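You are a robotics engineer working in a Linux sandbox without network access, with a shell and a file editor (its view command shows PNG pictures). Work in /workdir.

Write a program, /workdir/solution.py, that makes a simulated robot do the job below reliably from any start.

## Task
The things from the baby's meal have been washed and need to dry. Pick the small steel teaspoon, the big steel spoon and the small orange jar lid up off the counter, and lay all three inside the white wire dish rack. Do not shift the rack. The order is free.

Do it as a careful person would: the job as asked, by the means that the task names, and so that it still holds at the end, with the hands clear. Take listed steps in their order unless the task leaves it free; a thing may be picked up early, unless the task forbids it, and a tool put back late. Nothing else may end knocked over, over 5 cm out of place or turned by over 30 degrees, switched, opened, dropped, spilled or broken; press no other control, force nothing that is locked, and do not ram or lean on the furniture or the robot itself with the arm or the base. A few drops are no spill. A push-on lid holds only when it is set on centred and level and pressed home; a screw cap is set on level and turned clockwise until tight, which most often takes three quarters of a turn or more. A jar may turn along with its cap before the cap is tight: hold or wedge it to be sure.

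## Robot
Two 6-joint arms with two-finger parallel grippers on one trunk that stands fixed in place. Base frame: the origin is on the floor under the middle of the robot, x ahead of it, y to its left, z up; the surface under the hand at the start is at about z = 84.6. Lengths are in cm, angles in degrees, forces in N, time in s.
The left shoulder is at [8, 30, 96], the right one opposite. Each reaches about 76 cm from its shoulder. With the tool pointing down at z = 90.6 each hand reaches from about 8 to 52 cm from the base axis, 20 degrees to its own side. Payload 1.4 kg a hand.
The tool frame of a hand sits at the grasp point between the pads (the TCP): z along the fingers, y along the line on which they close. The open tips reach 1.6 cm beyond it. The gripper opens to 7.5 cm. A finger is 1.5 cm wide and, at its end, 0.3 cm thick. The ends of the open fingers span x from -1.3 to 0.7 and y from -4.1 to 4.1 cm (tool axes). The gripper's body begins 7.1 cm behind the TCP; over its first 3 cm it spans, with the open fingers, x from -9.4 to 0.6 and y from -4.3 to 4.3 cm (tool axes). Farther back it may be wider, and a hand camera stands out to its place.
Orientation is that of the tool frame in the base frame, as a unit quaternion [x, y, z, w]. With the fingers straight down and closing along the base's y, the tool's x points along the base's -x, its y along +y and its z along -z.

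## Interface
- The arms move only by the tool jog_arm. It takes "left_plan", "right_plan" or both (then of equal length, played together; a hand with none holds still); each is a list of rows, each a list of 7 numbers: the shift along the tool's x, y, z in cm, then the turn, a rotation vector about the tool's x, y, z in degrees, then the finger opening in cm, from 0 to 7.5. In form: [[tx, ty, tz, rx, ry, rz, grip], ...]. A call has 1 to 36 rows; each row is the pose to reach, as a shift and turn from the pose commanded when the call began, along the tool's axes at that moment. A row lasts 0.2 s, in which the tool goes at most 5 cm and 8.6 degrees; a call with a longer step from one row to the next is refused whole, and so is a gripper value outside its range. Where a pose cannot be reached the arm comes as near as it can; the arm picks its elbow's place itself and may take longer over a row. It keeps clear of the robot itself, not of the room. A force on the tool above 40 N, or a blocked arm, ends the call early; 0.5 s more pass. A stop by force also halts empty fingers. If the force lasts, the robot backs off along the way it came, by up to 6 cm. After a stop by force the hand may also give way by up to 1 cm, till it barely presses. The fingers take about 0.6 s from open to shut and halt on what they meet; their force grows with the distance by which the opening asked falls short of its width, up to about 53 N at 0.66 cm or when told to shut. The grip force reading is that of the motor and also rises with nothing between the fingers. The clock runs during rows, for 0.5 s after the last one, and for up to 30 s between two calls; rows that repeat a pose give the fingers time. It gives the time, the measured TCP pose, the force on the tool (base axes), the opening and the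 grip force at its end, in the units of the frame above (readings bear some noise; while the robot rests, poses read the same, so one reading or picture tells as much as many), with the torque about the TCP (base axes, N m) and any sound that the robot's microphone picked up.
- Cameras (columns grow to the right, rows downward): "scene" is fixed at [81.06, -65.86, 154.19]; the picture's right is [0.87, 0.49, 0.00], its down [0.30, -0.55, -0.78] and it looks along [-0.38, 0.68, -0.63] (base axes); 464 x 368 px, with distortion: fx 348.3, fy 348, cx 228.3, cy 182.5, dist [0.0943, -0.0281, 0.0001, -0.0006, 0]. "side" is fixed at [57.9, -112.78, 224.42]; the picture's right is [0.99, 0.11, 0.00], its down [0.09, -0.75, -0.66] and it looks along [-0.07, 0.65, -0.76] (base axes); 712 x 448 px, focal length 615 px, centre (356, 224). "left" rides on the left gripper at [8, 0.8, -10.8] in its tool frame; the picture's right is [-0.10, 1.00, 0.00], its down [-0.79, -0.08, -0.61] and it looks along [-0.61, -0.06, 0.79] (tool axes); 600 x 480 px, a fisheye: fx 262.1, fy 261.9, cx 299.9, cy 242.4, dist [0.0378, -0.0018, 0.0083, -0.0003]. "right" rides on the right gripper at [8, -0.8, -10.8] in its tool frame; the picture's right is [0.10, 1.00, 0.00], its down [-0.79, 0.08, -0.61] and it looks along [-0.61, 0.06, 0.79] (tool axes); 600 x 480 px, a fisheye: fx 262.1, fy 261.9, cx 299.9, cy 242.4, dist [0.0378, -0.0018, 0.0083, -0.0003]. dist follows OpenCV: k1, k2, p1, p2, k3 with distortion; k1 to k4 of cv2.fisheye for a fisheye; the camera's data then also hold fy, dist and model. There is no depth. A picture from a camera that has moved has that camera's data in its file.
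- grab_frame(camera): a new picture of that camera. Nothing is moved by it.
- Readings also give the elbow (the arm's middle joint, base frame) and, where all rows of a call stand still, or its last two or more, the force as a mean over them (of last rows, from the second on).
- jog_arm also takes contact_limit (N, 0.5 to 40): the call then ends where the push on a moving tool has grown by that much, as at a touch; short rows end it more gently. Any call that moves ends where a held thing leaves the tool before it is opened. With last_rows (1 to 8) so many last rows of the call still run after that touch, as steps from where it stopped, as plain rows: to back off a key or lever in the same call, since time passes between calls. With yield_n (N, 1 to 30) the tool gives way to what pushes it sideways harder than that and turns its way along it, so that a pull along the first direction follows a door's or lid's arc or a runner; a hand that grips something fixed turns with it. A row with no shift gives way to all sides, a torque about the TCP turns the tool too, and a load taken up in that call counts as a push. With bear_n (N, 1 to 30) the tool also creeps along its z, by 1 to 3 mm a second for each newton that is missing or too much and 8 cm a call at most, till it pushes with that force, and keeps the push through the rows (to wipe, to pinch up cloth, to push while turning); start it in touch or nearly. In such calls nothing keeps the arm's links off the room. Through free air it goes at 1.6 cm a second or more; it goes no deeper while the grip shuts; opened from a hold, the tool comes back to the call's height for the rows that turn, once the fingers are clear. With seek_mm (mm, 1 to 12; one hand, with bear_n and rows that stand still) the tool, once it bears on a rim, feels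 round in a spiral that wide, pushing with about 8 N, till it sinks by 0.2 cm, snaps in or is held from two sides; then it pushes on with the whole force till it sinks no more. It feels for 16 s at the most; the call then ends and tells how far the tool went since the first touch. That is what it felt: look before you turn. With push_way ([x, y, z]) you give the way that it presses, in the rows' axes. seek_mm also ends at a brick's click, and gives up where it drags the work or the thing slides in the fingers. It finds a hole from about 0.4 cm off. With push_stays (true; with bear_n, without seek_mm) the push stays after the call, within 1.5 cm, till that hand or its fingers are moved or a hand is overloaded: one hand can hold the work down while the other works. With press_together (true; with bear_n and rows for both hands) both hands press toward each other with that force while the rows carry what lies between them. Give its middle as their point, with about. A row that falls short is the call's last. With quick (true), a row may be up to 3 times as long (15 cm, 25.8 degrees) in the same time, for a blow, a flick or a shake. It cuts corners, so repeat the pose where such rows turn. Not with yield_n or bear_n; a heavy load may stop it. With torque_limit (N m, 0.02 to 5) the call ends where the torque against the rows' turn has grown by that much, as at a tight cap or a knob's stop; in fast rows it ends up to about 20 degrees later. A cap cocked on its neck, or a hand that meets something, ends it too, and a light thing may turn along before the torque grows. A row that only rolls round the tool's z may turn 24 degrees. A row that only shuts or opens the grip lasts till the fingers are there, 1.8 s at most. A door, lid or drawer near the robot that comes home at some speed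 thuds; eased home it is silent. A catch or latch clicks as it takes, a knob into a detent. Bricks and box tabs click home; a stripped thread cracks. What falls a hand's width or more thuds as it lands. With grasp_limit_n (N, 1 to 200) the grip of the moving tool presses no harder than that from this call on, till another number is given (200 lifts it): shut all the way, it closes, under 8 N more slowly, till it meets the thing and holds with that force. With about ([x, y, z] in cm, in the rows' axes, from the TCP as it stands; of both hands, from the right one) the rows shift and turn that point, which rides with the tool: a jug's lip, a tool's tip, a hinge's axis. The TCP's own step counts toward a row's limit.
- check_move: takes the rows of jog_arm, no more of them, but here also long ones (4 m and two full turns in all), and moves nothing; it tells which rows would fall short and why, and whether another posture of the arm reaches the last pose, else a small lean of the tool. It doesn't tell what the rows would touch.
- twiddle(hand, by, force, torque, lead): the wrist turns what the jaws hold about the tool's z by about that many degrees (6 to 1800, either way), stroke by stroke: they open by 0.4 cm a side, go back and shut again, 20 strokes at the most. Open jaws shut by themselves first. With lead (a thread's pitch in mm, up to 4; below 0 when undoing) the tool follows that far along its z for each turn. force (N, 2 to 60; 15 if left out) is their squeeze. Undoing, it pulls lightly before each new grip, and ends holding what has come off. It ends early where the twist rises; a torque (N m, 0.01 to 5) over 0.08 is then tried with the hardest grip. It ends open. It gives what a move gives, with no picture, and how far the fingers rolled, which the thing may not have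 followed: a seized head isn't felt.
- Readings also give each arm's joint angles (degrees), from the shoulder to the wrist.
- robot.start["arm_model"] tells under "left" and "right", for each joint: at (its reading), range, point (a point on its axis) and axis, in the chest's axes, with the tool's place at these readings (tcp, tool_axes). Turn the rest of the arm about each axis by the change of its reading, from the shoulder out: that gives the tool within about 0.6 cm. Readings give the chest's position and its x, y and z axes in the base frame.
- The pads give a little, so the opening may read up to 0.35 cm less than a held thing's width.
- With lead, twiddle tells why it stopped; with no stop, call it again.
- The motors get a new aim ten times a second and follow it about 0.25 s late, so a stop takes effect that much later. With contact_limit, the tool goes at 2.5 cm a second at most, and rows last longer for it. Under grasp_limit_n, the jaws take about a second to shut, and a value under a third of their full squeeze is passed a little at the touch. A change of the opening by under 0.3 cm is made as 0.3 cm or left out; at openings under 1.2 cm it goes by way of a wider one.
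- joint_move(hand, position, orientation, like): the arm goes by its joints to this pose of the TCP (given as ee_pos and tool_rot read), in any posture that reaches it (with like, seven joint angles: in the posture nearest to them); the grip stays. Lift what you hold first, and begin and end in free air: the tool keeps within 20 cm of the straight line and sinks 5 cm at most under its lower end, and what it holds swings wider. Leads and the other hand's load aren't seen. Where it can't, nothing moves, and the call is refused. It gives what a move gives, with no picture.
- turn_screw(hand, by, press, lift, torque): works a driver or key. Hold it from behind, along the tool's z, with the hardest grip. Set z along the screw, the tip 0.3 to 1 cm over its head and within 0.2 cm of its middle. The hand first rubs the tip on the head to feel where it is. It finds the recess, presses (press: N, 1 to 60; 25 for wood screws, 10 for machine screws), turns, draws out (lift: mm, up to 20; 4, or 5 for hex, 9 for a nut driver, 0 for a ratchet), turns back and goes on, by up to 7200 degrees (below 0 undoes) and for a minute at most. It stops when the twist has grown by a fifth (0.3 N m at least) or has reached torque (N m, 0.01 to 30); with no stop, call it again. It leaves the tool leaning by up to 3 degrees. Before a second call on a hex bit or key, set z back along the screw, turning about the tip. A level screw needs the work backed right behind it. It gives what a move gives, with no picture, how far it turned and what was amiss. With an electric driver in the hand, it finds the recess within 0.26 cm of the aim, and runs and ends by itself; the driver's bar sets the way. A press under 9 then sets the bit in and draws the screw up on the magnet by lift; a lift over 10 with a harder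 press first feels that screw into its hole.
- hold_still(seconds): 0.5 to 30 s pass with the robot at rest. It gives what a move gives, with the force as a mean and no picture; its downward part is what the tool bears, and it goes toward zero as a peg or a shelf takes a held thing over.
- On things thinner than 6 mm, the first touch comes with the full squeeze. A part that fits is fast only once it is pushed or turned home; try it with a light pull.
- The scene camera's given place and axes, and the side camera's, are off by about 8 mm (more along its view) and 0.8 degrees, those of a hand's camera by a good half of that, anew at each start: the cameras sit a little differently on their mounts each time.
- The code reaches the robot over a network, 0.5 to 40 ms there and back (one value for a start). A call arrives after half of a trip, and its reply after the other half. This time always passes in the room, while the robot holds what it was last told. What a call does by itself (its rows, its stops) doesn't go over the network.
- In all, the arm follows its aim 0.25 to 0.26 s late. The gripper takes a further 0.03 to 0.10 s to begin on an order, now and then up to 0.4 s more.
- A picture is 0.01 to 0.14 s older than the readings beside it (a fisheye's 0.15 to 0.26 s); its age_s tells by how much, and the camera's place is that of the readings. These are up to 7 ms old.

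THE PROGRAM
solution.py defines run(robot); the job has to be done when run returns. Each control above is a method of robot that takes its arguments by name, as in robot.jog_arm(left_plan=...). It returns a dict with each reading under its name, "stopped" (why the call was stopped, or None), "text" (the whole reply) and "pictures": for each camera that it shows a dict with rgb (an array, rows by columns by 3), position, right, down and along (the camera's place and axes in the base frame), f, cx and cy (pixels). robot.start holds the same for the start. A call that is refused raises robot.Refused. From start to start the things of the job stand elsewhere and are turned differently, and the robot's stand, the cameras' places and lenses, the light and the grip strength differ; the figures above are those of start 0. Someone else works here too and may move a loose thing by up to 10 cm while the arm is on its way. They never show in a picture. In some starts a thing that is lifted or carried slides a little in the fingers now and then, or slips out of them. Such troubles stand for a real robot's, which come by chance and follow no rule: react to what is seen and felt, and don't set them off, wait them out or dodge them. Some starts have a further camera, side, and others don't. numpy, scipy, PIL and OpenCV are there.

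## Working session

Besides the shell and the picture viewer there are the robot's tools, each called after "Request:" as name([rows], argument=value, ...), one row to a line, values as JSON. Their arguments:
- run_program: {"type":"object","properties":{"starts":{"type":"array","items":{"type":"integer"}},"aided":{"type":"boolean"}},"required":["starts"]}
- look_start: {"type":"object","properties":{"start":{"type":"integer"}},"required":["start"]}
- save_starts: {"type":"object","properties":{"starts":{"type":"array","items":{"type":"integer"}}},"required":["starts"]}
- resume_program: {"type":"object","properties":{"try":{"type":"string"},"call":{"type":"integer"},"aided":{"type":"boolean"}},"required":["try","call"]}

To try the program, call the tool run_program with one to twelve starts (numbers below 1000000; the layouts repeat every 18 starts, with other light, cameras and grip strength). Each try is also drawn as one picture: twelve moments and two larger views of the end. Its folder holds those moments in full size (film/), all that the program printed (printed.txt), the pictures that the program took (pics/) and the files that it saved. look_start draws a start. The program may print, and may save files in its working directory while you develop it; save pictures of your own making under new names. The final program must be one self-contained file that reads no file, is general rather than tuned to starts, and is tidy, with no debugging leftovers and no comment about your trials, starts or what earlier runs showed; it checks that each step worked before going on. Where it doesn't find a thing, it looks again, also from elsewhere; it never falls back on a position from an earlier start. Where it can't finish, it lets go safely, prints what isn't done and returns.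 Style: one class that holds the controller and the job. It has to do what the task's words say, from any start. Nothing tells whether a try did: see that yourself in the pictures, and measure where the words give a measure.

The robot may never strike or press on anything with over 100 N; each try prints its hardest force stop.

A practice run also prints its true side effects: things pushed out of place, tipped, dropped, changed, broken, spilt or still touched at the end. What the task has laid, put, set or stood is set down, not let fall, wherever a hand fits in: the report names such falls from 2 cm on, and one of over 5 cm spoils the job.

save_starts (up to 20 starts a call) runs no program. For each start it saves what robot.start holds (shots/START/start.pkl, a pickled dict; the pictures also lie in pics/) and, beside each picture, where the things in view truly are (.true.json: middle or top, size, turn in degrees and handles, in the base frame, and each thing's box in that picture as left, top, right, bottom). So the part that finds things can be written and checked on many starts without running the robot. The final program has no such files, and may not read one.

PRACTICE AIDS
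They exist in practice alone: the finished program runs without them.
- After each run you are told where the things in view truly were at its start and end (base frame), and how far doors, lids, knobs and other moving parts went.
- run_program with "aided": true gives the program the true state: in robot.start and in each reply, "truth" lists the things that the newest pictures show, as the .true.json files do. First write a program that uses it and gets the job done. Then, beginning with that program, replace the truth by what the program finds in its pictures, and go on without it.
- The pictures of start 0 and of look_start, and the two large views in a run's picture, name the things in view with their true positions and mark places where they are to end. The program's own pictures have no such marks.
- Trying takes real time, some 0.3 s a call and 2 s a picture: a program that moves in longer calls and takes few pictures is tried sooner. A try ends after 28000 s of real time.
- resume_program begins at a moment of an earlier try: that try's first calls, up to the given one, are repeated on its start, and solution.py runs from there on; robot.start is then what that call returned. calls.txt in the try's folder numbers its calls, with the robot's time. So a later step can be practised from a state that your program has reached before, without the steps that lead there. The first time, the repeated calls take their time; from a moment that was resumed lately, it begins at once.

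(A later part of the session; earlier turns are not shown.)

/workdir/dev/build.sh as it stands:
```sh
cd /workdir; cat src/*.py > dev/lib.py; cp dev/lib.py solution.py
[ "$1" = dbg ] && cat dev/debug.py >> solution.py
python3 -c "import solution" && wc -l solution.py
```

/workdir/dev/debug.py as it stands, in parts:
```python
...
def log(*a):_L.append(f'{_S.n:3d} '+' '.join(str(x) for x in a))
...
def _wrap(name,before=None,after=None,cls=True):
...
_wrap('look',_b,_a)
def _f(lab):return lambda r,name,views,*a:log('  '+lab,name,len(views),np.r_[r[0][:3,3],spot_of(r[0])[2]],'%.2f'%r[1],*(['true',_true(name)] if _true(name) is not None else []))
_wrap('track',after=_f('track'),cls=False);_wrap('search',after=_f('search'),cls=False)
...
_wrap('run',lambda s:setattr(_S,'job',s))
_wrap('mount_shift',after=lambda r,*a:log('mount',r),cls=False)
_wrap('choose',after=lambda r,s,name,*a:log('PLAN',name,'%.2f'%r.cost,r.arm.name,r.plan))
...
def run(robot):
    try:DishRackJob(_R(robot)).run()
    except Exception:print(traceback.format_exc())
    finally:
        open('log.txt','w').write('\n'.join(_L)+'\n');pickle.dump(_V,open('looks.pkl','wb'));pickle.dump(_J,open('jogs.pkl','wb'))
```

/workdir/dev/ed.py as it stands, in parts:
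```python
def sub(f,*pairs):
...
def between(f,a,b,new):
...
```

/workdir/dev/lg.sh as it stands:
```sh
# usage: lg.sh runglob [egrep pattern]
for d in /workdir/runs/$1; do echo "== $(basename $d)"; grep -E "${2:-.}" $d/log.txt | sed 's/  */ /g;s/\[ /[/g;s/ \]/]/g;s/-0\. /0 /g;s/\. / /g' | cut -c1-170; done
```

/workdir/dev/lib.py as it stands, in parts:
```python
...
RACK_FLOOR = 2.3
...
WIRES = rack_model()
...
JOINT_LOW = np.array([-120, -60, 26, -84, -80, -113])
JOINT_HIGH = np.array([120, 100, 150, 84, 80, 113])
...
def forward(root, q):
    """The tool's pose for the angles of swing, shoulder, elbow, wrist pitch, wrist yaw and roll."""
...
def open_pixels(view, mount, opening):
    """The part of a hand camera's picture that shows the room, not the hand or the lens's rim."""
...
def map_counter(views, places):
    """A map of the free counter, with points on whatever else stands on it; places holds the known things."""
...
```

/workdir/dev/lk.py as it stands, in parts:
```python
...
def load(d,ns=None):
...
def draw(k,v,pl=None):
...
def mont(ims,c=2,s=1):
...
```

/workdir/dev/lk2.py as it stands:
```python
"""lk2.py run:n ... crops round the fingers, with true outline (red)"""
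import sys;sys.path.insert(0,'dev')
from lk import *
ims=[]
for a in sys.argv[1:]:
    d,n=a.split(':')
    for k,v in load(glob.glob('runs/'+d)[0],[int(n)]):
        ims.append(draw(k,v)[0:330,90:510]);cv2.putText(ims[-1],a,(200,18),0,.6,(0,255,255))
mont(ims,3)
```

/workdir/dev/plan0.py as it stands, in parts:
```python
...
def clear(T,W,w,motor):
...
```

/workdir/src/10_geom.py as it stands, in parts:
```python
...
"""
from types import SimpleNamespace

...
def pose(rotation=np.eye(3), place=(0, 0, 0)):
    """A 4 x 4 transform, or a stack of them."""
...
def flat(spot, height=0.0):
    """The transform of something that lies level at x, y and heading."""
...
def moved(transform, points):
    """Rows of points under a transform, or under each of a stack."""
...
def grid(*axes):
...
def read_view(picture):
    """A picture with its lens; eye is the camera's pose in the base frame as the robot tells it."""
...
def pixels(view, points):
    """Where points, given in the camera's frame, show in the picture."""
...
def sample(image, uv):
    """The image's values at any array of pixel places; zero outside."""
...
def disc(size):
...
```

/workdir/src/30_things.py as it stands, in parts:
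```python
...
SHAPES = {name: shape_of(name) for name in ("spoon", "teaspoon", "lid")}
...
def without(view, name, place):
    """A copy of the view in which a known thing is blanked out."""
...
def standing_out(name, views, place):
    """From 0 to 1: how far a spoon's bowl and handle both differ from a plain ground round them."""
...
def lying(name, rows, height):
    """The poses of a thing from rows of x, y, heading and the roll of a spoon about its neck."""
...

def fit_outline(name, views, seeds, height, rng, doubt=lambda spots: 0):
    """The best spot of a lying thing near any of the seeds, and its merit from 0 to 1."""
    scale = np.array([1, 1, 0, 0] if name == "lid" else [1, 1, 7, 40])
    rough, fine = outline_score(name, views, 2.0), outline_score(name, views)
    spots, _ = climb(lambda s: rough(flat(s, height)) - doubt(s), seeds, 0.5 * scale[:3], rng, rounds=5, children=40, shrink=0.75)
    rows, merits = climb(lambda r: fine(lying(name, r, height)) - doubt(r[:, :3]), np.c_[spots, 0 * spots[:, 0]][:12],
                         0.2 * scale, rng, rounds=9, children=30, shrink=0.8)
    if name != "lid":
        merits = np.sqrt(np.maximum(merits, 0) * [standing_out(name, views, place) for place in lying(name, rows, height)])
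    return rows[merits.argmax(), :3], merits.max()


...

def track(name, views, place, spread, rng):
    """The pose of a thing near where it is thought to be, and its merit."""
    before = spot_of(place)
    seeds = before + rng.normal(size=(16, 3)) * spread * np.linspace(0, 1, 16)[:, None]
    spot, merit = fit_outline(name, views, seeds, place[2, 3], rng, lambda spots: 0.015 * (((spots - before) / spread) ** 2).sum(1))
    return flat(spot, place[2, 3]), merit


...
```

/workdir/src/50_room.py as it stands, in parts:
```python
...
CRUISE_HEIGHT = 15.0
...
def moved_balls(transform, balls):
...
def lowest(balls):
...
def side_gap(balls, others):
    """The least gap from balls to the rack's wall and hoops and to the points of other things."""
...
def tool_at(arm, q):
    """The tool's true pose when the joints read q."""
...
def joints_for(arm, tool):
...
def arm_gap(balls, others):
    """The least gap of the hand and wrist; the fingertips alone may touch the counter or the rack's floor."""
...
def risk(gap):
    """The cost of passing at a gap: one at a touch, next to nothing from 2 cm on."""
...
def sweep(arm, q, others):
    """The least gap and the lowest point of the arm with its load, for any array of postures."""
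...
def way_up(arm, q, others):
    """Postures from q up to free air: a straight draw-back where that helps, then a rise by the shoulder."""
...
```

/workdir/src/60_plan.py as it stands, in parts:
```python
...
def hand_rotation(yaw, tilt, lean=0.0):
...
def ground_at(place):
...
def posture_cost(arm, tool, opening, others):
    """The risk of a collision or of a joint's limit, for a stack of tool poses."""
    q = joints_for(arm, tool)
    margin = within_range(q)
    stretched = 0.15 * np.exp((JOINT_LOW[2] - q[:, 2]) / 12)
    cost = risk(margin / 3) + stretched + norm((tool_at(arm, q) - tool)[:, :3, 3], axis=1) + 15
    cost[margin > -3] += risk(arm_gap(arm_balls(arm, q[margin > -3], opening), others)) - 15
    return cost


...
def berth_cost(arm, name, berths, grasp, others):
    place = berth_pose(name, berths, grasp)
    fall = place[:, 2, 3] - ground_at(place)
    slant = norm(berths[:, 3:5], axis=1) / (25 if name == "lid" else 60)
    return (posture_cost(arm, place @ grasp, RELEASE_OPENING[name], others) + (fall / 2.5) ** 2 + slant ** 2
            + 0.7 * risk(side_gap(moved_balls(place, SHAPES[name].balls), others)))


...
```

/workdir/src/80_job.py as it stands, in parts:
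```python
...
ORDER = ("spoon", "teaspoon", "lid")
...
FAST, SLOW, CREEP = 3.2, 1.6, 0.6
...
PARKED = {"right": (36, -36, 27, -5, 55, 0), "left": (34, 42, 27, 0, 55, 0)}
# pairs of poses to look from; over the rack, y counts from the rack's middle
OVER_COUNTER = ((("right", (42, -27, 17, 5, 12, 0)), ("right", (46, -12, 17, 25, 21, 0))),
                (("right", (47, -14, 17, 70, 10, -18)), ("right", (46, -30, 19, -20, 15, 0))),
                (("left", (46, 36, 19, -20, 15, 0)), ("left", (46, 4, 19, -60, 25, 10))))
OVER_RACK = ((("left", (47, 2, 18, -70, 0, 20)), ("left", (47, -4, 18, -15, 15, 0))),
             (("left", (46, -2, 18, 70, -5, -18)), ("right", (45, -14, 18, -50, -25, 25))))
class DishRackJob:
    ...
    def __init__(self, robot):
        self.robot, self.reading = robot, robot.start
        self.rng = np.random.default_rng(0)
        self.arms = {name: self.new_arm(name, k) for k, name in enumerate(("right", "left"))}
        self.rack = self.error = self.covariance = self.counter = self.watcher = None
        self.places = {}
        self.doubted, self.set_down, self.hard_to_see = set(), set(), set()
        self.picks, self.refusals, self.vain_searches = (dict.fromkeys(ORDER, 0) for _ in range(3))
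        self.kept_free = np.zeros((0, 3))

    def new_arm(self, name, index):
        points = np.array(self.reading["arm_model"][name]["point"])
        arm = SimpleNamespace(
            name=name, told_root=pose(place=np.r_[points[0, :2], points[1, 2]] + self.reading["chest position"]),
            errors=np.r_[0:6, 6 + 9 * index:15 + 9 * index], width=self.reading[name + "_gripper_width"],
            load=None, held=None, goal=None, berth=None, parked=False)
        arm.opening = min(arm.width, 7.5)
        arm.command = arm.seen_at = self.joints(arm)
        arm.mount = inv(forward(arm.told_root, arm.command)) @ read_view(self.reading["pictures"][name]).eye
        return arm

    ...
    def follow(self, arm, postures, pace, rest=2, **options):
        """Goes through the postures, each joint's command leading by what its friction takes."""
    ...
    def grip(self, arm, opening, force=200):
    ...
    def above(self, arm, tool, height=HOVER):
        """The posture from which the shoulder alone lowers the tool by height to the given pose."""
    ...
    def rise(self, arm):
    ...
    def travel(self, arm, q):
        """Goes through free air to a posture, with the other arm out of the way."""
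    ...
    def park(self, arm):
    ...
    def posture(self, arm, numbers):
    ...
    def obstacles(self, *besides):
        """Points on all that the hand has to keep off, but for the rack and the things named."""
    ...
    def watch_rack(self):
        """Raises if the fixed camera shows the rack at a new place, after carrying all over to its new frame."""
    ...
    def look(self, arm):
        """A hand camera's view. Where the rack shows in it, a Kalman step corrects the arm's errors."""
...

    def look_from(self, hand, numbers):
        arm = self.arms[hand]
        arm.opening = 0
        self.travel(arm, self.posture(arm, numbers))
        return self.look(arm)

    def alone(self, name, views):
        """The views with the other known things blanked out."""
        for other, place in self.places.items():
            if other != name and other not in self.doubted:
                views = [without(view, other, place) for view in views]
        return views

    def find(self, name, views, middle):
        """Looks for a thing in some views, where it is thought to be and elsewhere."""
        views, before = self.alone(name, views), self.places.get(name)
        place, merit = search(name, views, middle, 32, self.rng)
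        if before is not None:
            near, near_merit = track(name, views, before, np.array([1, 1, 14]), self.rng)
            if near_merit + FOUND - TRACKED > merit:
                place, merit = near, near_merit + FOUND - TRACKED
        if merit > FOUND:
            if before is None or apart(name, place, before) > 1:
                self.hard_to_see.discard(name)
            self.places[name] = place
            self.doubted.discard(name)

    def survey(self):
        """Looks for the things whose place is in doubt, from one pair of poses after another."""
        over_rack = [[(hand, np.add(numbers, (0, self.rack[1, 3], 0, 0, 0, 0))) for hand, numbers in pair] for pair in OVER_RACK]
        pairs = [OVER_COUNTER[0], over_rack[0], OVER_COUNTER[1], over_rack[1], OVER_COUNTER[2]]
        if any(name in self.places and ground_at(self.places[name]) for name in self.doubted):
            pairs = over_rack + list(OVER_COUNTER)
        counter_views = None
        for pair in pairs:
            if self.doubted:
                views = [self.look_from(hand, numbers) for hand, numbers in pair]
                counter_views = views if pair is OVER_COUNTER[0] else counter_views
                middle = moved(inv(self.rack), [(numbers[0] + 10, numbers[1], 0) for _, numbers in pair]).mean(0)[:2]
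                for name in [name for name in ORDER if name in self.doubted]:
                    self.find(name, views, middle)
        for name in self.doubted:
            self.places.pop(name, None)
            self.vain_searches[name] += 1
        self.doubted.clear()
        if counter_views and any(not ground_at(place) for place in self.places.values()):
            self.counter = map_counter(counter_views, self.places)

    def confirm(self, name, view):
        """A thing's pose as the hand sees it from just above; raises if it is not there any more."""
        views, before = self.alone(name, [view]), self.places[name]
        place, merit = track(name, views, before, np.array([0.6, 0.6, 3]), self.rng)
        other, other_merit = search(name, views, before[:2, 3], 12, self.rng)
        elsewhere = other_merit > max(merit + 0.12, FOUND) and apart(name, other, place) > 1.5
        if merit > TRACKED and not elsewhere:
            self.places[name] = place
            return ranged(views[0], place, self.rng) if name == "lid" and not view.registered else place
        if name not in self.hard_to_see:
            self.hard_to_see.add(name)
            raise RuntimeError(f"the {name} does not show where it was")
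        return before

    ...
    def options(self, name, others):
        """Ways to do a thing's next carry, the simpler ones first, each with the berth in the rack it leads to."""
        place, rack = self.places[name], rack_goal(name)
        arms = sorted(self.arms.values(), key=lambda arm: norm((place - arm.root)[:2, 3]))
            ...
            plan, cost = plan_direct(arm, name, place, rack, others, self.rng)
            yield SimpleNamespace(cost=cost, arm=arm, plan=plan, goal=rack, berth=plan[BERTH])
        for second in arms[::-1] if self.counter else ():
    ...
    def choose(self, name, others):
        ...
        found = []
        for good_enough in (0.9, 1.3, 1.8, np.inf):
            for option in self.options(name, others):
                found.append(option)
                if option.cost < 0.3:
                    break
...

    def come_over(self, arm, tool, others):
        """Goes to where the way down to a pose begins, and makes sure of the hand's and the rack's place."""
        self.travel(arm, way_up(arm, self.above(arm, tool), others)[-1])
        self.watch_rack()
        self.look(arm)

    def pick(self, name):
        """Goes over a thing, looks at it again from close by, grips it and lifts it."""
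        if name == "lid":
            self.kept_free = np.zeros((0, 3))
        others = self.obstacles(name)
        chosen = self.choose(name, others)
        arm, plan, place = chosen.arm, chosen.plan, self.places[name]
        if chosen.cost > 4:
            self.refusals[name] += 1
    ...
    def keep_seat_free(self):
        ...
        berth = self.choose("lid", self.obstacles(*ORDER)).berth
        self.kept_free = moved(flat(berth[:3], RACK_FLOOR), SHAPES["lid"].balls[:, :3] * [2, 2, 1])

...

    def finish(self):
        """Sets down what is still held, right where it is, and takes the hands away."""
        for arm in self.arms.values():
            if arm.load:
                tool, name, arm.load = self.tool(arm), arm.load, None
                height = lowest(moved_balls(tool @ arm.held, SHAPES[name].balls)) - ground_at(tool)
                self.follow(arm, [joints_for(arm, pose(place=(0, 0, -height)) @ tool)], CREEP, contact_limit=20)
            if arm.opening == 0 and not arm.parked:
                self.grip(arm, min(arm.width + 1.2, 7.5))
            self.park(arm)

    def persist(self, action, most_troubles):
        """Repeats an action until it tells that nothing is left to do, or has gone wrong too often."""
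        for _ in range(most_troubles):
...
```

```bash
cd /workdir && python3 - <<'E'
import sys;sys.path.insert(0,'dev')
from ed import *
f='src/30_things.py'
sub(f,'def fit_outline(name, views, seeds, height, rng, doubt=lambda spots: 0):','def fit_outline(name, views, seeds, height, rng, doubt=lambda spots: 0, least_contrast=0.0):',
'''        merits = np.sqrt(np.maximum(merits, 0) * [standing_out(name, views, place) for place in lying(name, rows, height)])
''','''        contrast = [standing_out(name, views, place) for place in lying(name, rows, height)]
        merits = np.sqrt(np.maximum(merits, 0) * np.maximum(contrast, least_contrast))
''','def track(name, views, place, spread, rng):','def track(name, views, place, spread, rng, least_contrast=0.0):',
'''    spot, merit = fit_outline(name, views, seeds, place[2, 3], rng, lambda spots: 0.015 * (((spots - before) / spread) ** 2).sum(1))
''','''    spot, merit = fit_outline(name, views, seeds, place[2, 3], rng,
                              lambda spots: 0.015 * (((spots - before) / spread) ** 2).sum(1), least_contrast)
''')
open('src/50_room.py','a').write('''def vantage(arm, points, others, rng, eyes_before=()):
    """The cost and the posture for a view from free air that shows some points from above, and the rack too."""
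    numbers = rng.uniform((-22, -22, 17, 0, -30, -20), (22, 22, 20, 360, 35, 20), (4000, 6))
    tools = pose(hand_rotation(*numbers[:, 3:].T), numbers[:, :3] + points.mean(0) * [1, 1, 0])
    q = np.clip(joints_for(arm, tools), JOINT_LOW + 8, JOINT_HIGH - 4)
    eyes = tool_at(arm, q) @ arm.mount

    def shown(spots):
        return sample(arm.lens.free, pixels(arm.lens, moved(inv(eyes), spots))).mean(1)

    cost = (4 * (1 - shown(points)) + 4 * np.maximum(0.65 - shown(WIRES.points[::9]), 0)
            + norm((eyes[:, None, :3, 3] - points) * [1, 1, 0.5], axis=2).mean(1) / 15)
    for eye in eyes_before:
        cost += np.maximum(1.5 - norm((eyes - eye)[:, :3, 3], axis=1) / 7, 0)
    gap, bottom = sweep(arm, q, others)
    cost += np.maximum(4 - gap, 0) + 2 * np.maximum(CRUISE_HEIGHT + 0.5 - bottom, 0)
    return cost.min(), q[cost.argmin()]


''')
f='src/60_plan.py'
sub(f,'cost[margin > -3] += risk(arm_gap(','cost[margin > -3] += 1.6 * risk(arm_gap(','+ 0.7 * risk(side_gap(moved_balls(place','+ risk(side_gap(moved_balls(place')
f='src/80_job.py'
between(f,'# pairs of poses to look from','OVER_COUNTER =','# pairs of poses from which to search the counter\n')
between(f,'OVER_RACK = ','\n\nclass ','')
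sub(f,'''        arm.mount = inv(forward(arm.told_root, arm.command)) @ read_view(self.reading["pictures"][name]).eye
''','''        arm.lens = read_view(self.reading["pictures"][name])
        arm.mount = inv(forward(arm.told_root, arm.command)) @ arm.lens.eye
        arm.lens.free = cv2.erode(open_pixels(arm.lens, arm.mount, 0), disc(61), borderValue=0)
''')
between(f,'    def look_from(','    def find(','''    def look_from(self, hand, numbers):
        arm = self.arms[hand]
        self.rise(arm)
        arm.opening = 0
        self.travel(arm, self.posture(arm, numbers))
        return self.look(arm)

    def look_at(self, points, arms, views_before=()):
        """A view of some points by the arm that is best placed for it."""
        others, eyes = self.obstacles(), [view.eye for view in views_before]
        arm, (_, q) = min(((arm, vantage(arm, points, others, self.rng, eyes)) for arm in arms),
                          key=lambda item: item[1][0] + 0.4 * item[0].parked)
        self.rise(arm)
        arm.opening = 0
        self.travel(arm, q)
        return self.look(arm)

    def view_pairs(self):
        """Pairs of views and their middles: first where the doubted things are thought to be, then all about."""
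        def around(points):
            first = self.look_at(points, self.arms.values())
            return [first, self.look_at(points, self.arms.values(), [first])], points.mean(0)[:2]

        for name in ORDER[::-1]:
            if name in self.doubted and name in self.places:
                yield around(moved(self.places[name], SHAPES[name].balls[:, :3]))
        for k, pair in enumerate(OVER_COUNTER):
            views = [self.look_from(hand, numbers) for hand, numbers in pair]
            if k == 0:
                self.counter_views = views
            yield views, moved(inv(self.rack), [(numbers[0] + 10, numbers[1], 0) for _, numbers in pair]).mean(0)[:2]
            yield around(grid([-12, 0, 12], [-9, 9], [RACK_FLOOR]))

    def alone(self, name, views):
        """The views with the other known things blanked out; the lid tells itself by its colour."""
        for other, place in self.places.items():
            if name not in (other, "lid") and other not in self.doubted:
                views = [without(view, other, place) for view in views]
        return views

''')
between(f,'    def survey(','    def confirm(','''    def survey(self):
        """Looks for the things whose place is in doubt, and maps the counter round them."""
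        self.counter_views = None
        for views, middle in self.view_pairs():
            for name in [name for name in ORDER if name in self.doubted]:
                self.find(name, views, middle)
            if not self.doubted:
                break
        for name in self.doubted:
            self.places.pop(name, None)
            self.vain_searches[name] += 1
        self.doubted.clear()
        if self.counter_views and not all(map(self.in_rack, self.places)):
            self.counter = map_counter(self.counter_views, self.places)

''')
sub(f,'self.counter = self.watcher = None','self.watcher = self.counter = self.counter_views = None',
 'np.array([0.6, 0.6, 3]), self.rng)','np.array([0.6, 0.6, 3]), self.rng, least_contrast=0.33)',
'''            yield SimpleNamespace(cost=cost, arm=arm, plan=plan, goal=rack''','''            yield SimpleNamespace(cost=cost + 0.2 * (arm is not arms[0]), arm=arm, plan=plan, goal=rack''',
'''        self.kept_free = moved(flat(berth[:3], RACK_FLOOR), SHAPES["lid"].balls[:, :3] * [2, 2, 1])''',
'''        self.kept_free = moved(flat(berth[:3], RACK_FLOOR), grid(range(-2, 3), range(-3, 4), [0.5, 1.5, 2.5]))''',
'for good_enough in (0.9, 1.3, 1.8, np.inf)','for good_enough in (1.0, 1.5, 2.2, np.inf)','if option.cost < 0.3:','if option.cost < 0.45:','chosen.cost > 4:','chosen.cost > 5:')
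between(f,'    def come_over(','    def pick(','''    def come_over(self, arm, tool, others):
        """Goes to where the way down to a pose begins, and makes sure of the hand's and the rack's place."""
        opening, top = arm.opening, way_up(arm, self.above(arm, tool), others)[-1]
        self.travel(arm, top)
        self.watch_rack()
        if not self.look(arm).registered and (ground_at(tool) or not arm.load):
            self.look_at(tool[None, :3, 3], [arm])
            arm.opening = opening
            self.travel(arm, top)

''')
between(f,'    def finish(','    def persist(','''    def finish(self):
        """Sets down what is still held, right where it is, and takes the hands away."""
        for arm in self.arms.values():
            if arm.load:
                tool = self.tool(arm)
                height = lowest(moved_balls(tool @ arm.held, SHAPES[arm.load].balls)) - ground_at(tool)
                with suppress(RuntimeError):
                    self.follow(arm, [joints_for(arm, pose(place=(0, 0, -height)) @ tool)], CREEP, contact_limit=20)
                arm.load = None
                self.grip(arm, arm.width + 1.2)
            self.park(arm)

''')
sub('src/10_geom.py','from types import','from contextlib import suppress\nfrom types import')
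sub('dev/debug.py',"_wrap('mount_shift'","_wrap('vantage',after=lambda r,a,*b:log('  vantage',a.name,'%.2f'%r[0],r[1]),cls=False)\n_wrap('mount_shift'")
E
sh dev/build.sh dbg
```

```text
1524 solution.py
```

Request:
run_program(starts=[35,6,11,15], aided=true)

```text
start 35: the program ran to its end; ended at 49 s after 16 calls; force stops 0; side effects: none; picture: runs/011_start35/film.png
truly, at the start (base frame, cm): teaspoon middle [49.8, -7.3, 85.8], turned -93.0 degrees; dish rack middle [63.1, 17.1, 91.4], turned 2.0 degrees; spoon middle [55.5, -20.4, 86.0], turned -178.0 degrees; lid middle [60.7, -8.8, 85.7], turned -93.0 degrees; baby bottle middle [73.0, -24.2, 89.7], turned -118.0 degrees; jar lid middle [71.6, -15.3, 85.8], turned -93.0 degrees; onion end middle [63.1, 50.1, 86.9], turned -23.0 degrees; electric kettle middle [73.7, -47.4, 94.7], turned -134.0 degrees; kettle switch middle [68.1, -53.1, 103.9], turned to 0.0 degrees (shut 0.0, open 12.0); baby bottle hood middle [79.8, -29.0, 88.5], turned -73.0 degrees; teal teat ring middle [79.8, -29.0, 87.8], turned -73.0 degrees; kettle lid middle [75.6, -45.5, 103.6], turned to -0.0 degrees (shut 0.0, open 80.0); milk powder jar middle [75.4, -6.4, 89.8], turned -93.0 degrees; measuring scoop middle [77.4, -6.8, 89.2], turned 176.0 degrees; chopping board middle [68.8, 52.5, 85.7], turned -91.0 degrees
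truly, at the end (base frame, cm): teaspoon middle [49.8, -7.3, 85.8], turned -93.0 degrees; dish rack middle [63.1, 17.1, 91.4], turned 2.0 degrees; spoon middle [55.5, -20.4, 86.0], turned -178.0 degrees; lid middle [60.7, -8.8, 85.7], turned -93.0 degrees; jar lid middle [71.6, -15.3, 85.8], turned -93.0 degrees; baby bottle middle [73.0, -24.2, 89.7], turned -118.0 degrees; milk powder jar middle [75.4, -6.4, 89.8], turned -93.0 degrees; measuring scoop middle [77.4, -6.8, 89.2], turned 176.0 degrees; baby bottle hood middle [79.8, -29.0, 88.5], turned -73.0 degrees; teal teat ring middle [79.8, -29.0, 87.8], turned -73.0 degrees; electric kettle middle [73.7, -47.4, 94.7], turned -134.0 degrees; kettle lid middle [75.6, -45.5, 103.6], turned to -0.0 degrees (shut 0.0, open 80.0); kettle switch middle [68.1, -53.1, 103.9], turned to 0.0 degrees (shut 0.0, open 12.0); onion end middle [63.1, 50.1, 86.9], turned -23.0 degrees; chopping board middle [68.8, 52.5, 85.7], turned -91.0 degrees
truly, parts that move: kettle switch turns from 0 (shut) to 12 (open) degrees: 0 at the start, 0 to 0 on the way, 0 at the end; kettle lid turns from 0 (shut) to 80 (open) degrees: -0 at the start, -0 to -0 on the way, -0 at the end
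Traceback (most recent call last):
  File "solution.py", line 1521, in run
    try:DishRackJob(_R(robot)).run()
        ~~~~~~~~~~~~~~~~~~~~~~~~~~^^
  File "solution.py", line 1481, in g
    r=f(*a,**k)
  File "solution.py", line 1447, in run
    self.persist(self.step, MOST_TROUBLES)
    ~~~~~~~~~~~~^^^^^^^^^^^^^^^^^^^^^^^^^^
  File "solution.py", line 1440, in persist
    while action():
          ~~~~~~^^
  File "solution.py", line 1394, in step
    self.pick(name)
    ~~~~~~~~~^^^^^^
  File "solution.py", line 1481, in g
    r=f(*a,**k)
  File "solution.py", line 1325, in pick
    place = self.confirm(name, self.look(arm))
  File "solution.py", line 1254, in confirm
    place, merit = track(name, views, before, np.array([0.6, 0.6, 3]), self.rng, least_contrast=0.33)
                   ~~~~~^^^^^^^^^^^^^^^^^^^^^^^^^^^^^^^^^^^^^^^^^^^^^^^^^^^^^^^^^^^^^^^^^^^^^^^^^^^^^
  File "solution.py", line 1482, in g
    if after:after(r,*a,**k)
             ~~~~~^^^^^^^^^^
TypeError: _f.<locals>.<lambda>() got an unexpected keyword argument 'least_contrast'

start 6: the program ran to its end; ended at 59 s after 20 calls; force stops 0; side effects: none; picture: runs/011_start6/film.png
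truly, at the start (base frame, cm): teaspoon middle [47.9, -3.2, 86.1], turned -158.0 degrees; dish rack middle [54.5, 23.3, 91.7], turned -89.0 degrees; spoon middle [49.7, -14.7, 86.3], turned -30.0 degrees; lid middle [59.7, 1.9, 86.0], turned -89.0 degrees; kettle switch middle [70.2, -41.7, 104.2], turned to 0.0 degrees (shut 0.0, open 12.0); electric kettle middle [75.3, -35.6, 95.1], turned -130.0 degrees; baby bottle middle [73.0, -12.6, 90.0], turned -114.0 degrees; kettle lid middle [77.1, -33.6, 103.9], turned to -0.0 degrees (shut 0.0, open 80.0); jar lid middle [70.9, -3.8, 86.1], turned -89.0 degrees; baby bottle hood middle [80.1, -16.9, 88.8], turned -69.0 degrees; teal teat ring middle [80.1, -16.9, 88.1], turned -69.0 degrees; narrow cupboard door middle [44.1, -37.9, 46.1], turned to 0.0 degrees (shut 0.0, open 92.0)
truly, at the end (base frame, cm): teaspoon middle [47.9, -3.2, 86.1], turned -158.0 degrees; dish rack middle [54.5, 23.3, 91.7], turned -89.0 degrees; spoon middle [49.7, -14.7, 86.3], turned -30.0 degrees; lid middle [59.7, 1.9, 86.0], turned -89.0 degrees; baby bottle middle [73.0, -12.6, 90.0], turned -114.0 degrees; jar lid middle [70.9, -3.8, 86.1], turned -89.0 degrees; baby bottle hood middle [80.1, -16.9, 88.8], turned -69.0 degrees; teal teat ring middle [80.1, -16.9, 88.1], turned -69.0 degrees; milk powder jar middle [74.1, 5.4, 90.1], turned -89.0 degrees; measuring scoop middle [76.2, 5.1, 89.5], turned -180.0 degrees; electric kettle middle [75.3, -35.6, 95.1], turned -130.0 degrees; kettle switch middle [70.2, -41.7, 104.2], turned to 0.0 degrees (shut 0.0, open 12.0); kettle lid middle [77.1, -33.6, 103.9], turned to -0.0 degrees (shut 0.0, open 80.0)
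truly, parts that move: kettle switch turns from 0 (shut) to 12 (open) degrees: 0 at the start, 0 to 0 on the way, 0 at the end; kettle lid turns from 0 (shut) to 80 (open) degrees: -0 at the start, -0 to -0 on the way, -0 at the end; narrow cupboard door turns from 0 (shut) to 92 (open) degrees: 0 at the start, 0 to 0 on the way, 0 at the end
Traceback (most recent call last):
  File "solution.py", line 1521, in run
    try:DishRackJob(_R(robot)).run()
        ~~~~~~~~~~~~~~~~~~~~~~~~~~^^
  File "solution.py", line 1481, in g
    r=f(*a,**k)
  File "solution.py", line 1447, in run
    self.persist(self.step, MOST_TROUBLES)
    ~~~~~~~~~~~~^^^^^^^^^^^^^^^^^^^^^^^^^^
  File "solution.py", line 1440, in persist
    while action():
          ~~~~~~^^
  File "solution.py", line 1394, in step
    self.pick(name)
    ~~~~~~~~~^^^^^^
  File "solution.py", line 1481, in g
    r=f(*a,**k)
  File "solution.py", line 1325, in pick
    place = self.confirm(name, self.look(arm))
  File "solution.py", line 1254, in confirm
    place, merit = track(name, views, before, np.array([0.6, 0.6, 3]), self.rng, least_contrast=0.33)
                   ~~~~~^^^^^^^^^^^^^^^^^^^^^^^^^^^^^^^^^^^^^^^^^^^^^^^^^^^^^^^^^^^^^^^^^^^^^^^^^^^^^
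  File "solution.py", line 1482, in g
    if after:after(r,*a,**k)
             ~~~~~^^^^^^^^^^
TypeError: _f.<locals>.<lambda>() got an unexpected keyword argument 'least_contrast'

start 11: the program ran to its end; ended at 41 s after 16 calls; force stops 0; side effects: none; picture: runs/011_start11/film.png
truly, at the start (base frame, cm): teaspoon middle [41.5, -9.4, 85.1], turned -28.0 degrees; dish rack middle [48.4, 17.8, 90.7], turned -85.0 degrees; spoon middle [48.3, -25.6, 85.3], turned 122.0 degrees; lid middle [55.1, -3.2, 85.1], turned -85.0 degrees; onion end middle [49.2, 55.5, 86.3], turned -15.0 degrees; baby bottle middle [69.3, -16.7, 89.1], turned -110.0 degrees; jar lid middle [66.7, -8.1, 85.1], turned -85.0 degrees; electric kettle middle [73.2, -39.6, 94.1], turned -126.0 degrees; kettle switch middle [68.6, -46.0, 103.3], turned to 0.0 degrees (shut 0.0, open 12.0); chopping board middle [54.5, 58.7, 85.1], turned -83.0 degrees; baby bottle hood middle [76.7, -20.5, 87.8], turned -65.0 degrees; teal teat ring middle [76.7, -20.5, 87.2], turned -65.0 degrees; kettle lid middle [74.9, -37.4, 102.9], turned to -0.0 degrees (shut 0.0, open 80.0); lemon peel middle [57.4, 56.2, 86.3], turned -60.0 degrees; milk powder jar middle [69.2, 1.3, 89.2], turned -85.0 degrees; measuring scoop middle [71.3, 1.2, 88.5], turned -176.0 degrees
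truly, at the end (base frame, cm): teaspoon middle [41.5, -9.4, 85.1], turned -28.0 degrees; dish rack middle [48.4, 17.8, 90.7], turned -85.0 degrees; spoon middle [48.3, -25.6, 85.3], turned 122.0 degrees; lid middle [55.1, -3.2, 85.1], turned -85.0 degrees; baby bottle middle [69.3, -16.7, 89.1], turned -110.0 degrees; jar lid middle [66.7, -8.1, 85.1], turned -85.0 degrees; electric kettle middle [73.2, -39.6, 94.1], turned -126.0 degrees; baby bottle hood middle [76.7, -20.5, 87.8], turned -65.0 degrees; teal teat ring middle [76.7, -20.5, 87.2], turned -65.0 degrees; kettle switch middle [68.6, -46.0, 103.3], turned to 0.0 degrees (shut 0.0, open 12.0); kettle lid middle [74.9, -37.4, 102.9], turned to -0.0 degrees (shut 0.0, open 80.0); onion end middle [49.2, 55.5, 86.3], turned -15.0 degrees; milk powder jar middle [69.2, 1.3, 89.2], turned -85.0 degrees; measuring scoop middle [71.3, 1.2, 88.5], turned -176.0 degrees; chopping board middle [54.5, 58.7, 85.1], turned -83.0 degrees; lemon peel middle [57.4, 56.2, 86.3], turned -60.0 degrees
truly, parts that move: kettle switch turns from 0 (shut) to 12 (open) degrees: 0 at the start, 0 to 0 on the way, 0 at the end; kettle lid turns from 0 (shut) to 80 (open) degrees: -0 at the start, -0 to -0 on the way, -0 at the end
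Traceback (most recent call last):
  File "solution.py", line 1521, in run
    try:DishRackJob(_R(robot)).run()
        ~~~~~~~~~~~~~~~~~~~~~~~~~~^^
  File "solution.py", line 1481, in g
    r=f(*a,**k)
  File "solution.py", line 1447, in run
    self.persist(self.step, MOST_TROUBLES)
    ~~~~~~~~~~~~^^^^^^^^^^^^^^^^^^^^^^^^^^
  File "solution.py", line 1440, in persist
    while action():
          ~~~~~~^^
  File "solution.py", line 1394, in step
    self.pick(name)
    ~~~~~~~~~^^^^^^
  File "solution.py", line 1481, in g
    r=f(*a,**k)
  File "solution.py", line 1325, in pick
    place = self.confirm(name, self.look(arm))
  File "solution.py", line 1254, in confirm
    place, merit = track(name, views, before, np.array([0.6, 0.6, 3]), self.rng, least_contrast=0.33)
                   ~~~~~^^^^^^^^^^^^^^^^^^^^^^^^^^^^^^^^^^^^^^^^^^^^^^^^^^^^^^^^^^^^^^^^^^^^^^^^^^^^^
  File "solution.py", line 1482, in g
    if after:after(r,*a,**k)
             ~~~~~^^^^^^^^^^
TypeError: _f.<locals>.<lambda>() got an unexpected keyword argument 'least_contrast'

start 15: the program ran to its end; ended at 71 s after 25 calls; force stops 0; side effects: none; picture: runs/011_start15/film.png
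truly, at the start (base frame, cm): teaspoon middle [48.0, -5.0, 85.6], turned 10.0 degrees; dish rack middle [54.3, 19.0, 91.1], turned -84.0 degrees; spoon middle [55.1, -20.1, 85.8], turned 126.0 degrees; lid middle [61.1, -2.0, 85.5], turned -84.0 degrees; onion end middle [54.6, 56.7, 86.7], turned -14.0 degrees; baby bottle middle [75.6, -15.3, 89.5], turned -109.0 degrees; jar lid middle [72.8, -6.7, 85.6], turned -84.0 degrees; electric kettle middle [79.7, -38.1, 94.5], turned -125.0 degrees; kettle switch middle [75.1, -44.6, 103.7], turned to 0.0 degrees (shut 0.0, open 12.0); chopping board middle [59.9, 59.9, 85.5], turned -83.0 degrees; lemon peel middle [62.9, 57.5, 86.7], turned -59.0 degrees; kettle lid middle [81.3, -35.9, 103.3], turned to -0.0 degrees (shut 0.0, open 80.0); baby bottle hood middle [83.0, -19.1, 88.3], turned -64.0 degrees; teal teat ring middle [83.0, -19.1, 87.6], turned -64.0 degrees
truly, at the end (base frame, cm): teaspoon middle [48.0, -5.0, 85.6], turned 10.0 degrees; dish rack middle [54.3, 19.0, 91.1], turned -84.0 degrees; spoon middle [55.1, -20.1, 85.8], turned 126.0 degrees; lid middle [61.1, -2.0, 85.5], turned -84.0 degrees; baby bottle middle [75.6, -15.3, 89.5], turned -109.0 degrees; jar lid middle [72.8, -6.7, 85.6], turned -84.0 degrees; baby bottle hood middle [83.0, -19.1, 88.3], turned -64.0 degrees; teal teat ring middle [83.0, -19.1, 87.6], turned -64.0 degrees; electric kettle middle [79.7, -38.1, 94.5], turned -125.0 degrees; milk powder jar middle [75.2, 2.7, 89.6], turned -84.0 degrees; kettle lid middle [81.3, -35.9, 103.3], turned to -0.0 degrees (shut 0.0, open 80.0); kettle switch middle [75.1, -44.6, 103.7], turned to 0.0 degrees (shut 0.0, open 12.0); onion end middle [54.6, 56.7, 86.7], turned -14.0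 degrees; chopping board middle [59.9, 59.9, 85.5], turned -83.0 degrees; lemon peel middle [62.9, 57.5, 86.7], turned -59.0 degrees
truly, parts that move: kettle switch turns from 0 (shut) to 12 (open) degrees: 0 at the start, 0 to 0 on the way, 0 at the end; kettle lid turns from 0 (shut) to 80 (open) degrees: -0 at the start, -0 to -0 on the way, -0 at the end
Traceback (most recent call last):
  File "solution.py", line 1521, in run
    try:DishRackJob(_R(robot)).run()
        ~~~~~~~~~~~~~~~~~~~~~~~~~~^^
  File "solution.py", line 1481, in g
    r=f(*a,**k)
  File "solution.py", line 1447, in run
    self.persist(self.step, MOST_TROUBLES)
    ~~~~~~~~~~~~^^^^^^^^^^^^^^^^^^^^^^^^^^
  File "solution.py", line 1440, in persist
    while action():
          ~~~~~~^^
  File "solution.py", line 1394, in step
    self.pick(name)
    ~~~~~~~~~^^^^^^
  File "solution.py", line 1481, in g
    r=f(*a,**k)
  File "solution.py", line 1325, in pick
    place = self.confirm(name, self.look(arm))
  File "solution.py", line 1254, in confirm
    place, merit = track(name, views, before, np.array([0.6, 0.6, 3]), self.rng, least_contrast=0.33)
                   ~~~~~^^^^^^^^^^^^^^^^^^^^^^^^^^^^^^^^^^^^^^^^^^^^^^^^^^^^^^^^^^^^^^^^^^^^^^^^^^^^^
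  File "solution.py", line 1482, in g
    if after:after(r,*a,**k)
             ~~~~~^^^^^^^^^^
TypeError: _f.<locals>.<lambda>() got an unexpected keyword argument 'least_contrast'
```

```bash
cd /workdir && sed -i 's/lambda r,name,views,\*a:log/lambda r,name,views,*a,**k:log/; s/print(traceback.format_exc())/_print(traceback.format_exc()[-400:])/' dev/debug.py && sh dev/build.sh dbg; sh dev/lg.sh '011*' 'PLAN|vantage|look' | cut -c1-120
```

```text
1524 solution.py
== 011_start11
 9 look r 0.48/279 at [44 -10.6 18.6] d [0.1 0.1 1.7] w 0.0
 11 look r 0.48/386 at [28.9 -5.5 19.] d [0 -0.2 -0.2] w 0.0
 11 PLAN lid 0.80 right [21.5 4.8 174.4 0 0 0 49.6 0.1 -2 -7 180.4 -0.4 -2.5 -0.2]
 11 PLAN spoon 0.73 right [43.1 -3.9 -153.4 0 -0.1 0 -23.3 1.3 3.8 -9.5 17.9 1.7 -3 0.]
 14 look r 0.52/152 at [42.5 -3.6 17.7] d [-0.2 0 0.1] w 3.0
 16 look r - at [43 -3.6 4.1] d [0 0 0.] w 3.0
== 011_start15
 13 look r 0.59/407 at [44.2 -15.4 16.7] d [-1 1.6 -0.3] w 0.0
 15 look r 0.59/437 at [29.4 -10.2 16.7] d [-0.1 0.1 0.1] w 0.0
 15 PLAN lid 1.10 right [21.6 4.6 171.2 0 0 0 50.8 -4.1 -2 -6.8 178.3 -0.2 1.1 -0.5]
 15 PLAN spoon 1.03 right [38.8 -3.1 -149.8 0 -0.4 180 35.9 0.5 2.7 -3.2 350 -2 21.5 -0.]
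 18 look r - at [38.6 -2.8 17.4] d [0 0 0.] w 3.0
 18 vantage right 1.89 [20.3 30 54.5 80 17 -105.]
 21 look r 0.61/429 at [30.8 -8.4 17.6] d [-0.2 -1.8 -0.1] w 0.0
 25 look r - at [38.5 -2.7 4.3] d [0 0 0.] w 3.0
== 011_start35
 9 look r 0.52/402 at [-22.7 -43.1 17.5] d [-0.1 0 0.6] w 0.0
 11 look r 0.48/286 at [-18.4 -27.7 17.6] d [-0.2 0 -0.3] w 0.0
 11 PLAN lid 0.89 right [-3.3 -25.8 27 0 0 0 38.2 -0.7 -12.1 -28.8 361.9 -1.4 1.9 0.3]
 11 PLAN spoon 2.24 right [-8.9 -37 -179.5 0 0.5 180 31.2 4 -16.4 -38.2 97.6 1.1 -0.6 -0.1]
 14 look r 0.49/254 at [-9.8 -36.9 16.5] d [-0.2 0.3 -0.1] w 2.99
 16 look r 0.41/196 at [-9.4 -36.9 4.4] d [0.1 0 0.2] w 2.99
== 011_start6
 9 look r 0.54/340 at [49.9 -13.6 16.3] d [0.4 0.3 -0.6] w 0.0
 11 look r 0.51/388 at [35.4 -9.5 16.3] d [0.2 -0.2 -0.] w 0.0
 11 PLAN lid 1.69 right [21.5 4.8 172.6 0 0 0 50.7 -5 1 -5.5 163.1 -1.6 -1.3 0.4]
 11 PLAN spoon 0.69 left [37.9 -5.3 59.1 0 0.1 0 39.4 -6 7.3 -9.8 4.6 1.8 -12.9 -0.6]
 15 look l - at [38.1 -5.4 17.1] d [0 0 0.] w 2.95
 15 vantage left 2.59 [-45.4 42.9 34 80 18.8 -65.9]
 17 look l 0.62/487 at [28.5 -12.8 18.] d [0.6 -0.3 -0.4] w 0.0
 20 look l - at [38 -5.5 4.5] d [0 0 0.] w 3.0
```

Request:
run_program(starts=[35], aided=true)

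```text
start 35: the program ran to its end; ended at 352 s after 120 calls; force stops 0; side effects: none; picture: runs/012_start35/film.png
truly, at the start (base frame, cm): teaspoon middle [49.8, -7.3, 85.8], turned -93.0 degrees; dish rack middle [63.1, 17.1, 91.4], turned 2.0 degrees; spoon middle [55.5, -20.4, 86.0], turned -178.0 degrees; lid middle [60.7, -8.8, 85.7], turned -93.0 degrees; baby bottle middle [73.0, -24.2, 89.7], turned -118.0 degrees; jar lid middle [71.6, -15.3, 85.8], turned -93.0 degrees; onion end middle [63.1, 50.1, 86.9], turned -23.0 degrees; electric kettle middle [73.7, -47.4, 94.7], turned -134.0 degrees; kettle switch middle [68.1, -53.1, 103.9], turned to 0.0 degrees (shut 0.0, open 12.0); baby bottle hood middle [79.8, -29.0, 88.5], turned -73.0 degrees; teal teat ring middle [79.8, -29.0, 87.8], turned -73.0 degrees; kettle lid middle [75.6, -45.5, 103.6], turned to -0.0 degrees (shut 0.0, open 80.0); milk powder jar middle [75.4, -6.4, 89.8], turned -93.0 degrees; measuring scoop middle [77.4, -6.8, 89.2], turned 176.0 degrees; chopping board middle [68.8, 52.5, 85.7], turned -91.0 degrees
truly, at the end (base frame, cm): teaspoon middle [61.7, 5.1, 88.2], turned 178.0 degrees; dish rack middle [63.1, 17.1, 91.4], turned 2.0 degrees; spoon middle [62.3, 13.4, 88.4], turned -160.0 degrees; lid middle [67.7, 9.9, 88.1], turned -64.0 degrees; kettle switch middle [68.1, -53.1, 103.9], turned to 0.0 degrees (shut 0.0, open 12.0); onion end middle [63.1, 50.1, 86.9], turned -23.0 degrees; kettle lid middle [75.6, -45.5, 103.6], turned to -0.0 degrees (shut 0.0, open 80.0); chopping board middle [68.8, 52.5, 85.7], turned -91.0 degrees
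truly, parts that move: kettle switch turns from 0 (shut) to 12 (open) degrees: 0 at the start, 0 to 0 on the way, 0 at the end; kettle lid turns from 0 (shut) to 80 (open) degrees: -0 at the start, -0 to -0 on the way, -0 at the end; right middle cupboard door turns from 0 (shut) to 92 (open) degrees: 0 at the start, 0 to 0 on the way, 0 at the end
```

```bash
cd /workdir && sh dev/lg.sh '012*' 'PLAN|PRINT|lower|track|ranged' | cut -c1-120; cat > dev/last.py <<'E'
"""last.py runglob: the last survey views"""
import sys;sys.path.insert(0,'dev')
from lk import *
ims=[]
for d in sorted(glob.glob('runs/'+sys.argv[1])):
    ns=[k['n'] for k in pickle.load(open(d+'/looks.pkl','rb'))][-int(sys.argv[2]):]
    for k,v in load(d,ns):
        k['tag']=d[5:];ims.append(draw(k,v,{}))
mont(ims,min(len(ims),2 if len(ims)<5 else 3),1 if len(ims)<5 else .7)
E
python3 dev/last.py '012*' 2
```

```text
== 012_start35
 11 PLAN lid 0.86 right [-3.3 -25.8 29.2 0 0 0 36.7 1 -10.4 -24.2 30 0 0.5 0.2]
 11 PLAN spoon 2.09 right [-8.9 -37 -179.7 0 -0.1 180 48.2 12.4 -1.7 -4.2 198.1 6.8 -7.2 -0.1]
 16 track spoon 1 [-9 -37.1 0 -178.6] 0.41 true [-8.9 -37.2 0.9 -180 0.]
 18 lower 1 [-0.1 0.1 -0.2] lead 0.7 F [-2.1, -0.4, 1.4] gap 1.7
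 29 lower 1 [0 0 0.3] lead 0.5 F [-7.5, -3.9, -0.5] gap 0.4
 37 track spoon 2 [-1 -3.6 2.3 -162.5] 0.56 true [-0.9 -3.7 3.3 -162 17.]
 37 PLAN teaspoon 2.05 right [-14 -23.8 -94.8 0 0.3 180 36.8 -3.1 -10.4 -28 140.3 -1.9 -3.2 -0.2]
 43 track teaspoon 1 [-14 -23.9 0 -94.7] 0.36 true [-14.1 -23.9 0.7 -95 0.]
 45 lower 1 [0.1 0 0.1] lead 0.9 F [-5.2, -1.2, 1.4] gap 3.0
 54 lower 1 [-0.2 -0.1 -0.2] lead 0.5 F [-6.3, -2.4, -0.3] gap 3.0
 62 track teaspoon 2 [-10.4 -28.4 0 140.3] 0.43 true [-10.6 -28.3 0.7 140 5.]
 62 PLAN teaspoon 1.41 left [-10.4 -28.4 140.3 0 0.9 180 36 -7.9 -1.8 -11.6 174.8 -5.9 8 0.4]
 71 track teaspoon 1 [-11 -28.6 0 140.2] 0.59 true [-10.6 -28.3 0.7 140 5.]
 74 lower 1 [0.1 0 0.1] lead 0.7 F [-4.6, 3.5, -1.0] gap 3.0
 86 lower 1 [0 0 0.] lead 1.0 F [-0.6, 0.1, 2.1] gap 0.7
 93 track spoon 2 [-1 -3.5 2.3 -162.5] 0.65 true [-0.9 -3.7 3.3 -162 17.]
 93 track teaspoon 2 [-1.8 -11.8 2.3 175.7] 0.71 true [-1.8 -11.9 3.1 176 18.]
 93 PLAN lid 0.89 left [-3.3 -25.8 334.6 0 0 0 47.1 -2 4 -7.4 4.1 -0.4 -2.4 0.3]
 98 track lid 1 [-4 -25.2 0 0.2] 0.54 true [-3.3 -25.8 0.6 -95 0.]
 98 ranged [0.5 -0.3 -0.3]
102 lower 1 [0 -0.2 0.1] lead 0.7 F [-7.5, 6.3, -1.0] gap 1.8
111 lower 1 [0.1 0 -0.3] lead 0.4 F [2.9, -2.2, 2.6] gap 1.4
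119 track spoon 2 [-1 -3.5 2.3 -162.5] 0.66 true [-0.9 -3.7 3.3 -162 17.]
119 track teaspoon 2 [-1.9 -11.8 2.3 175.] 0.66 true [-1.8 -11.9 3.1 176 18.]
119 track lid 2 [4.5 -7.3 2.3 3.7] 0.87 true [4.3 -7.4 3 -66 0.]
```

View /workdir/dev/a.png

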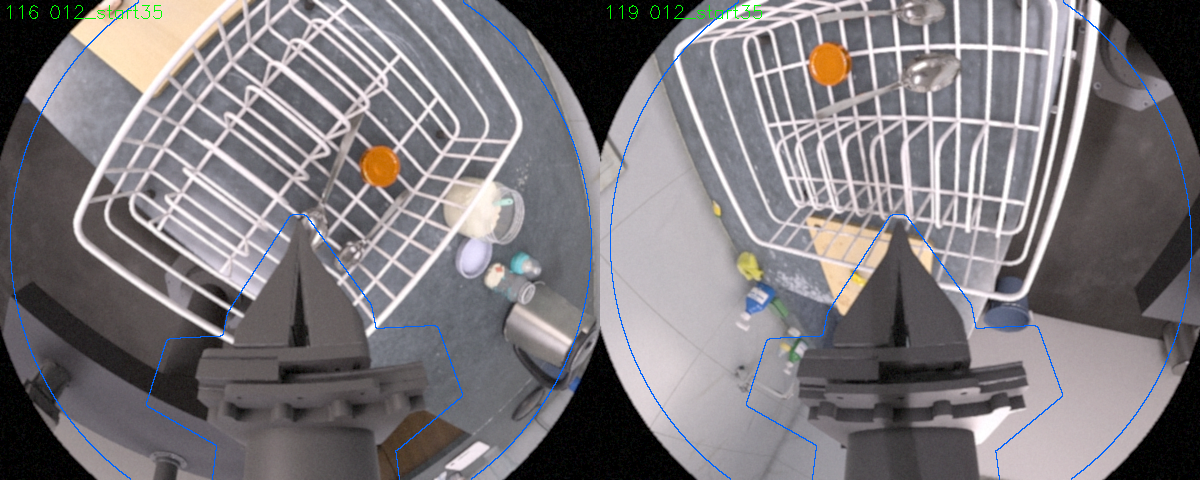

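```bash
cd /workdir && cp solution.py dev/sol_012.py
```

```text
(no output)
```

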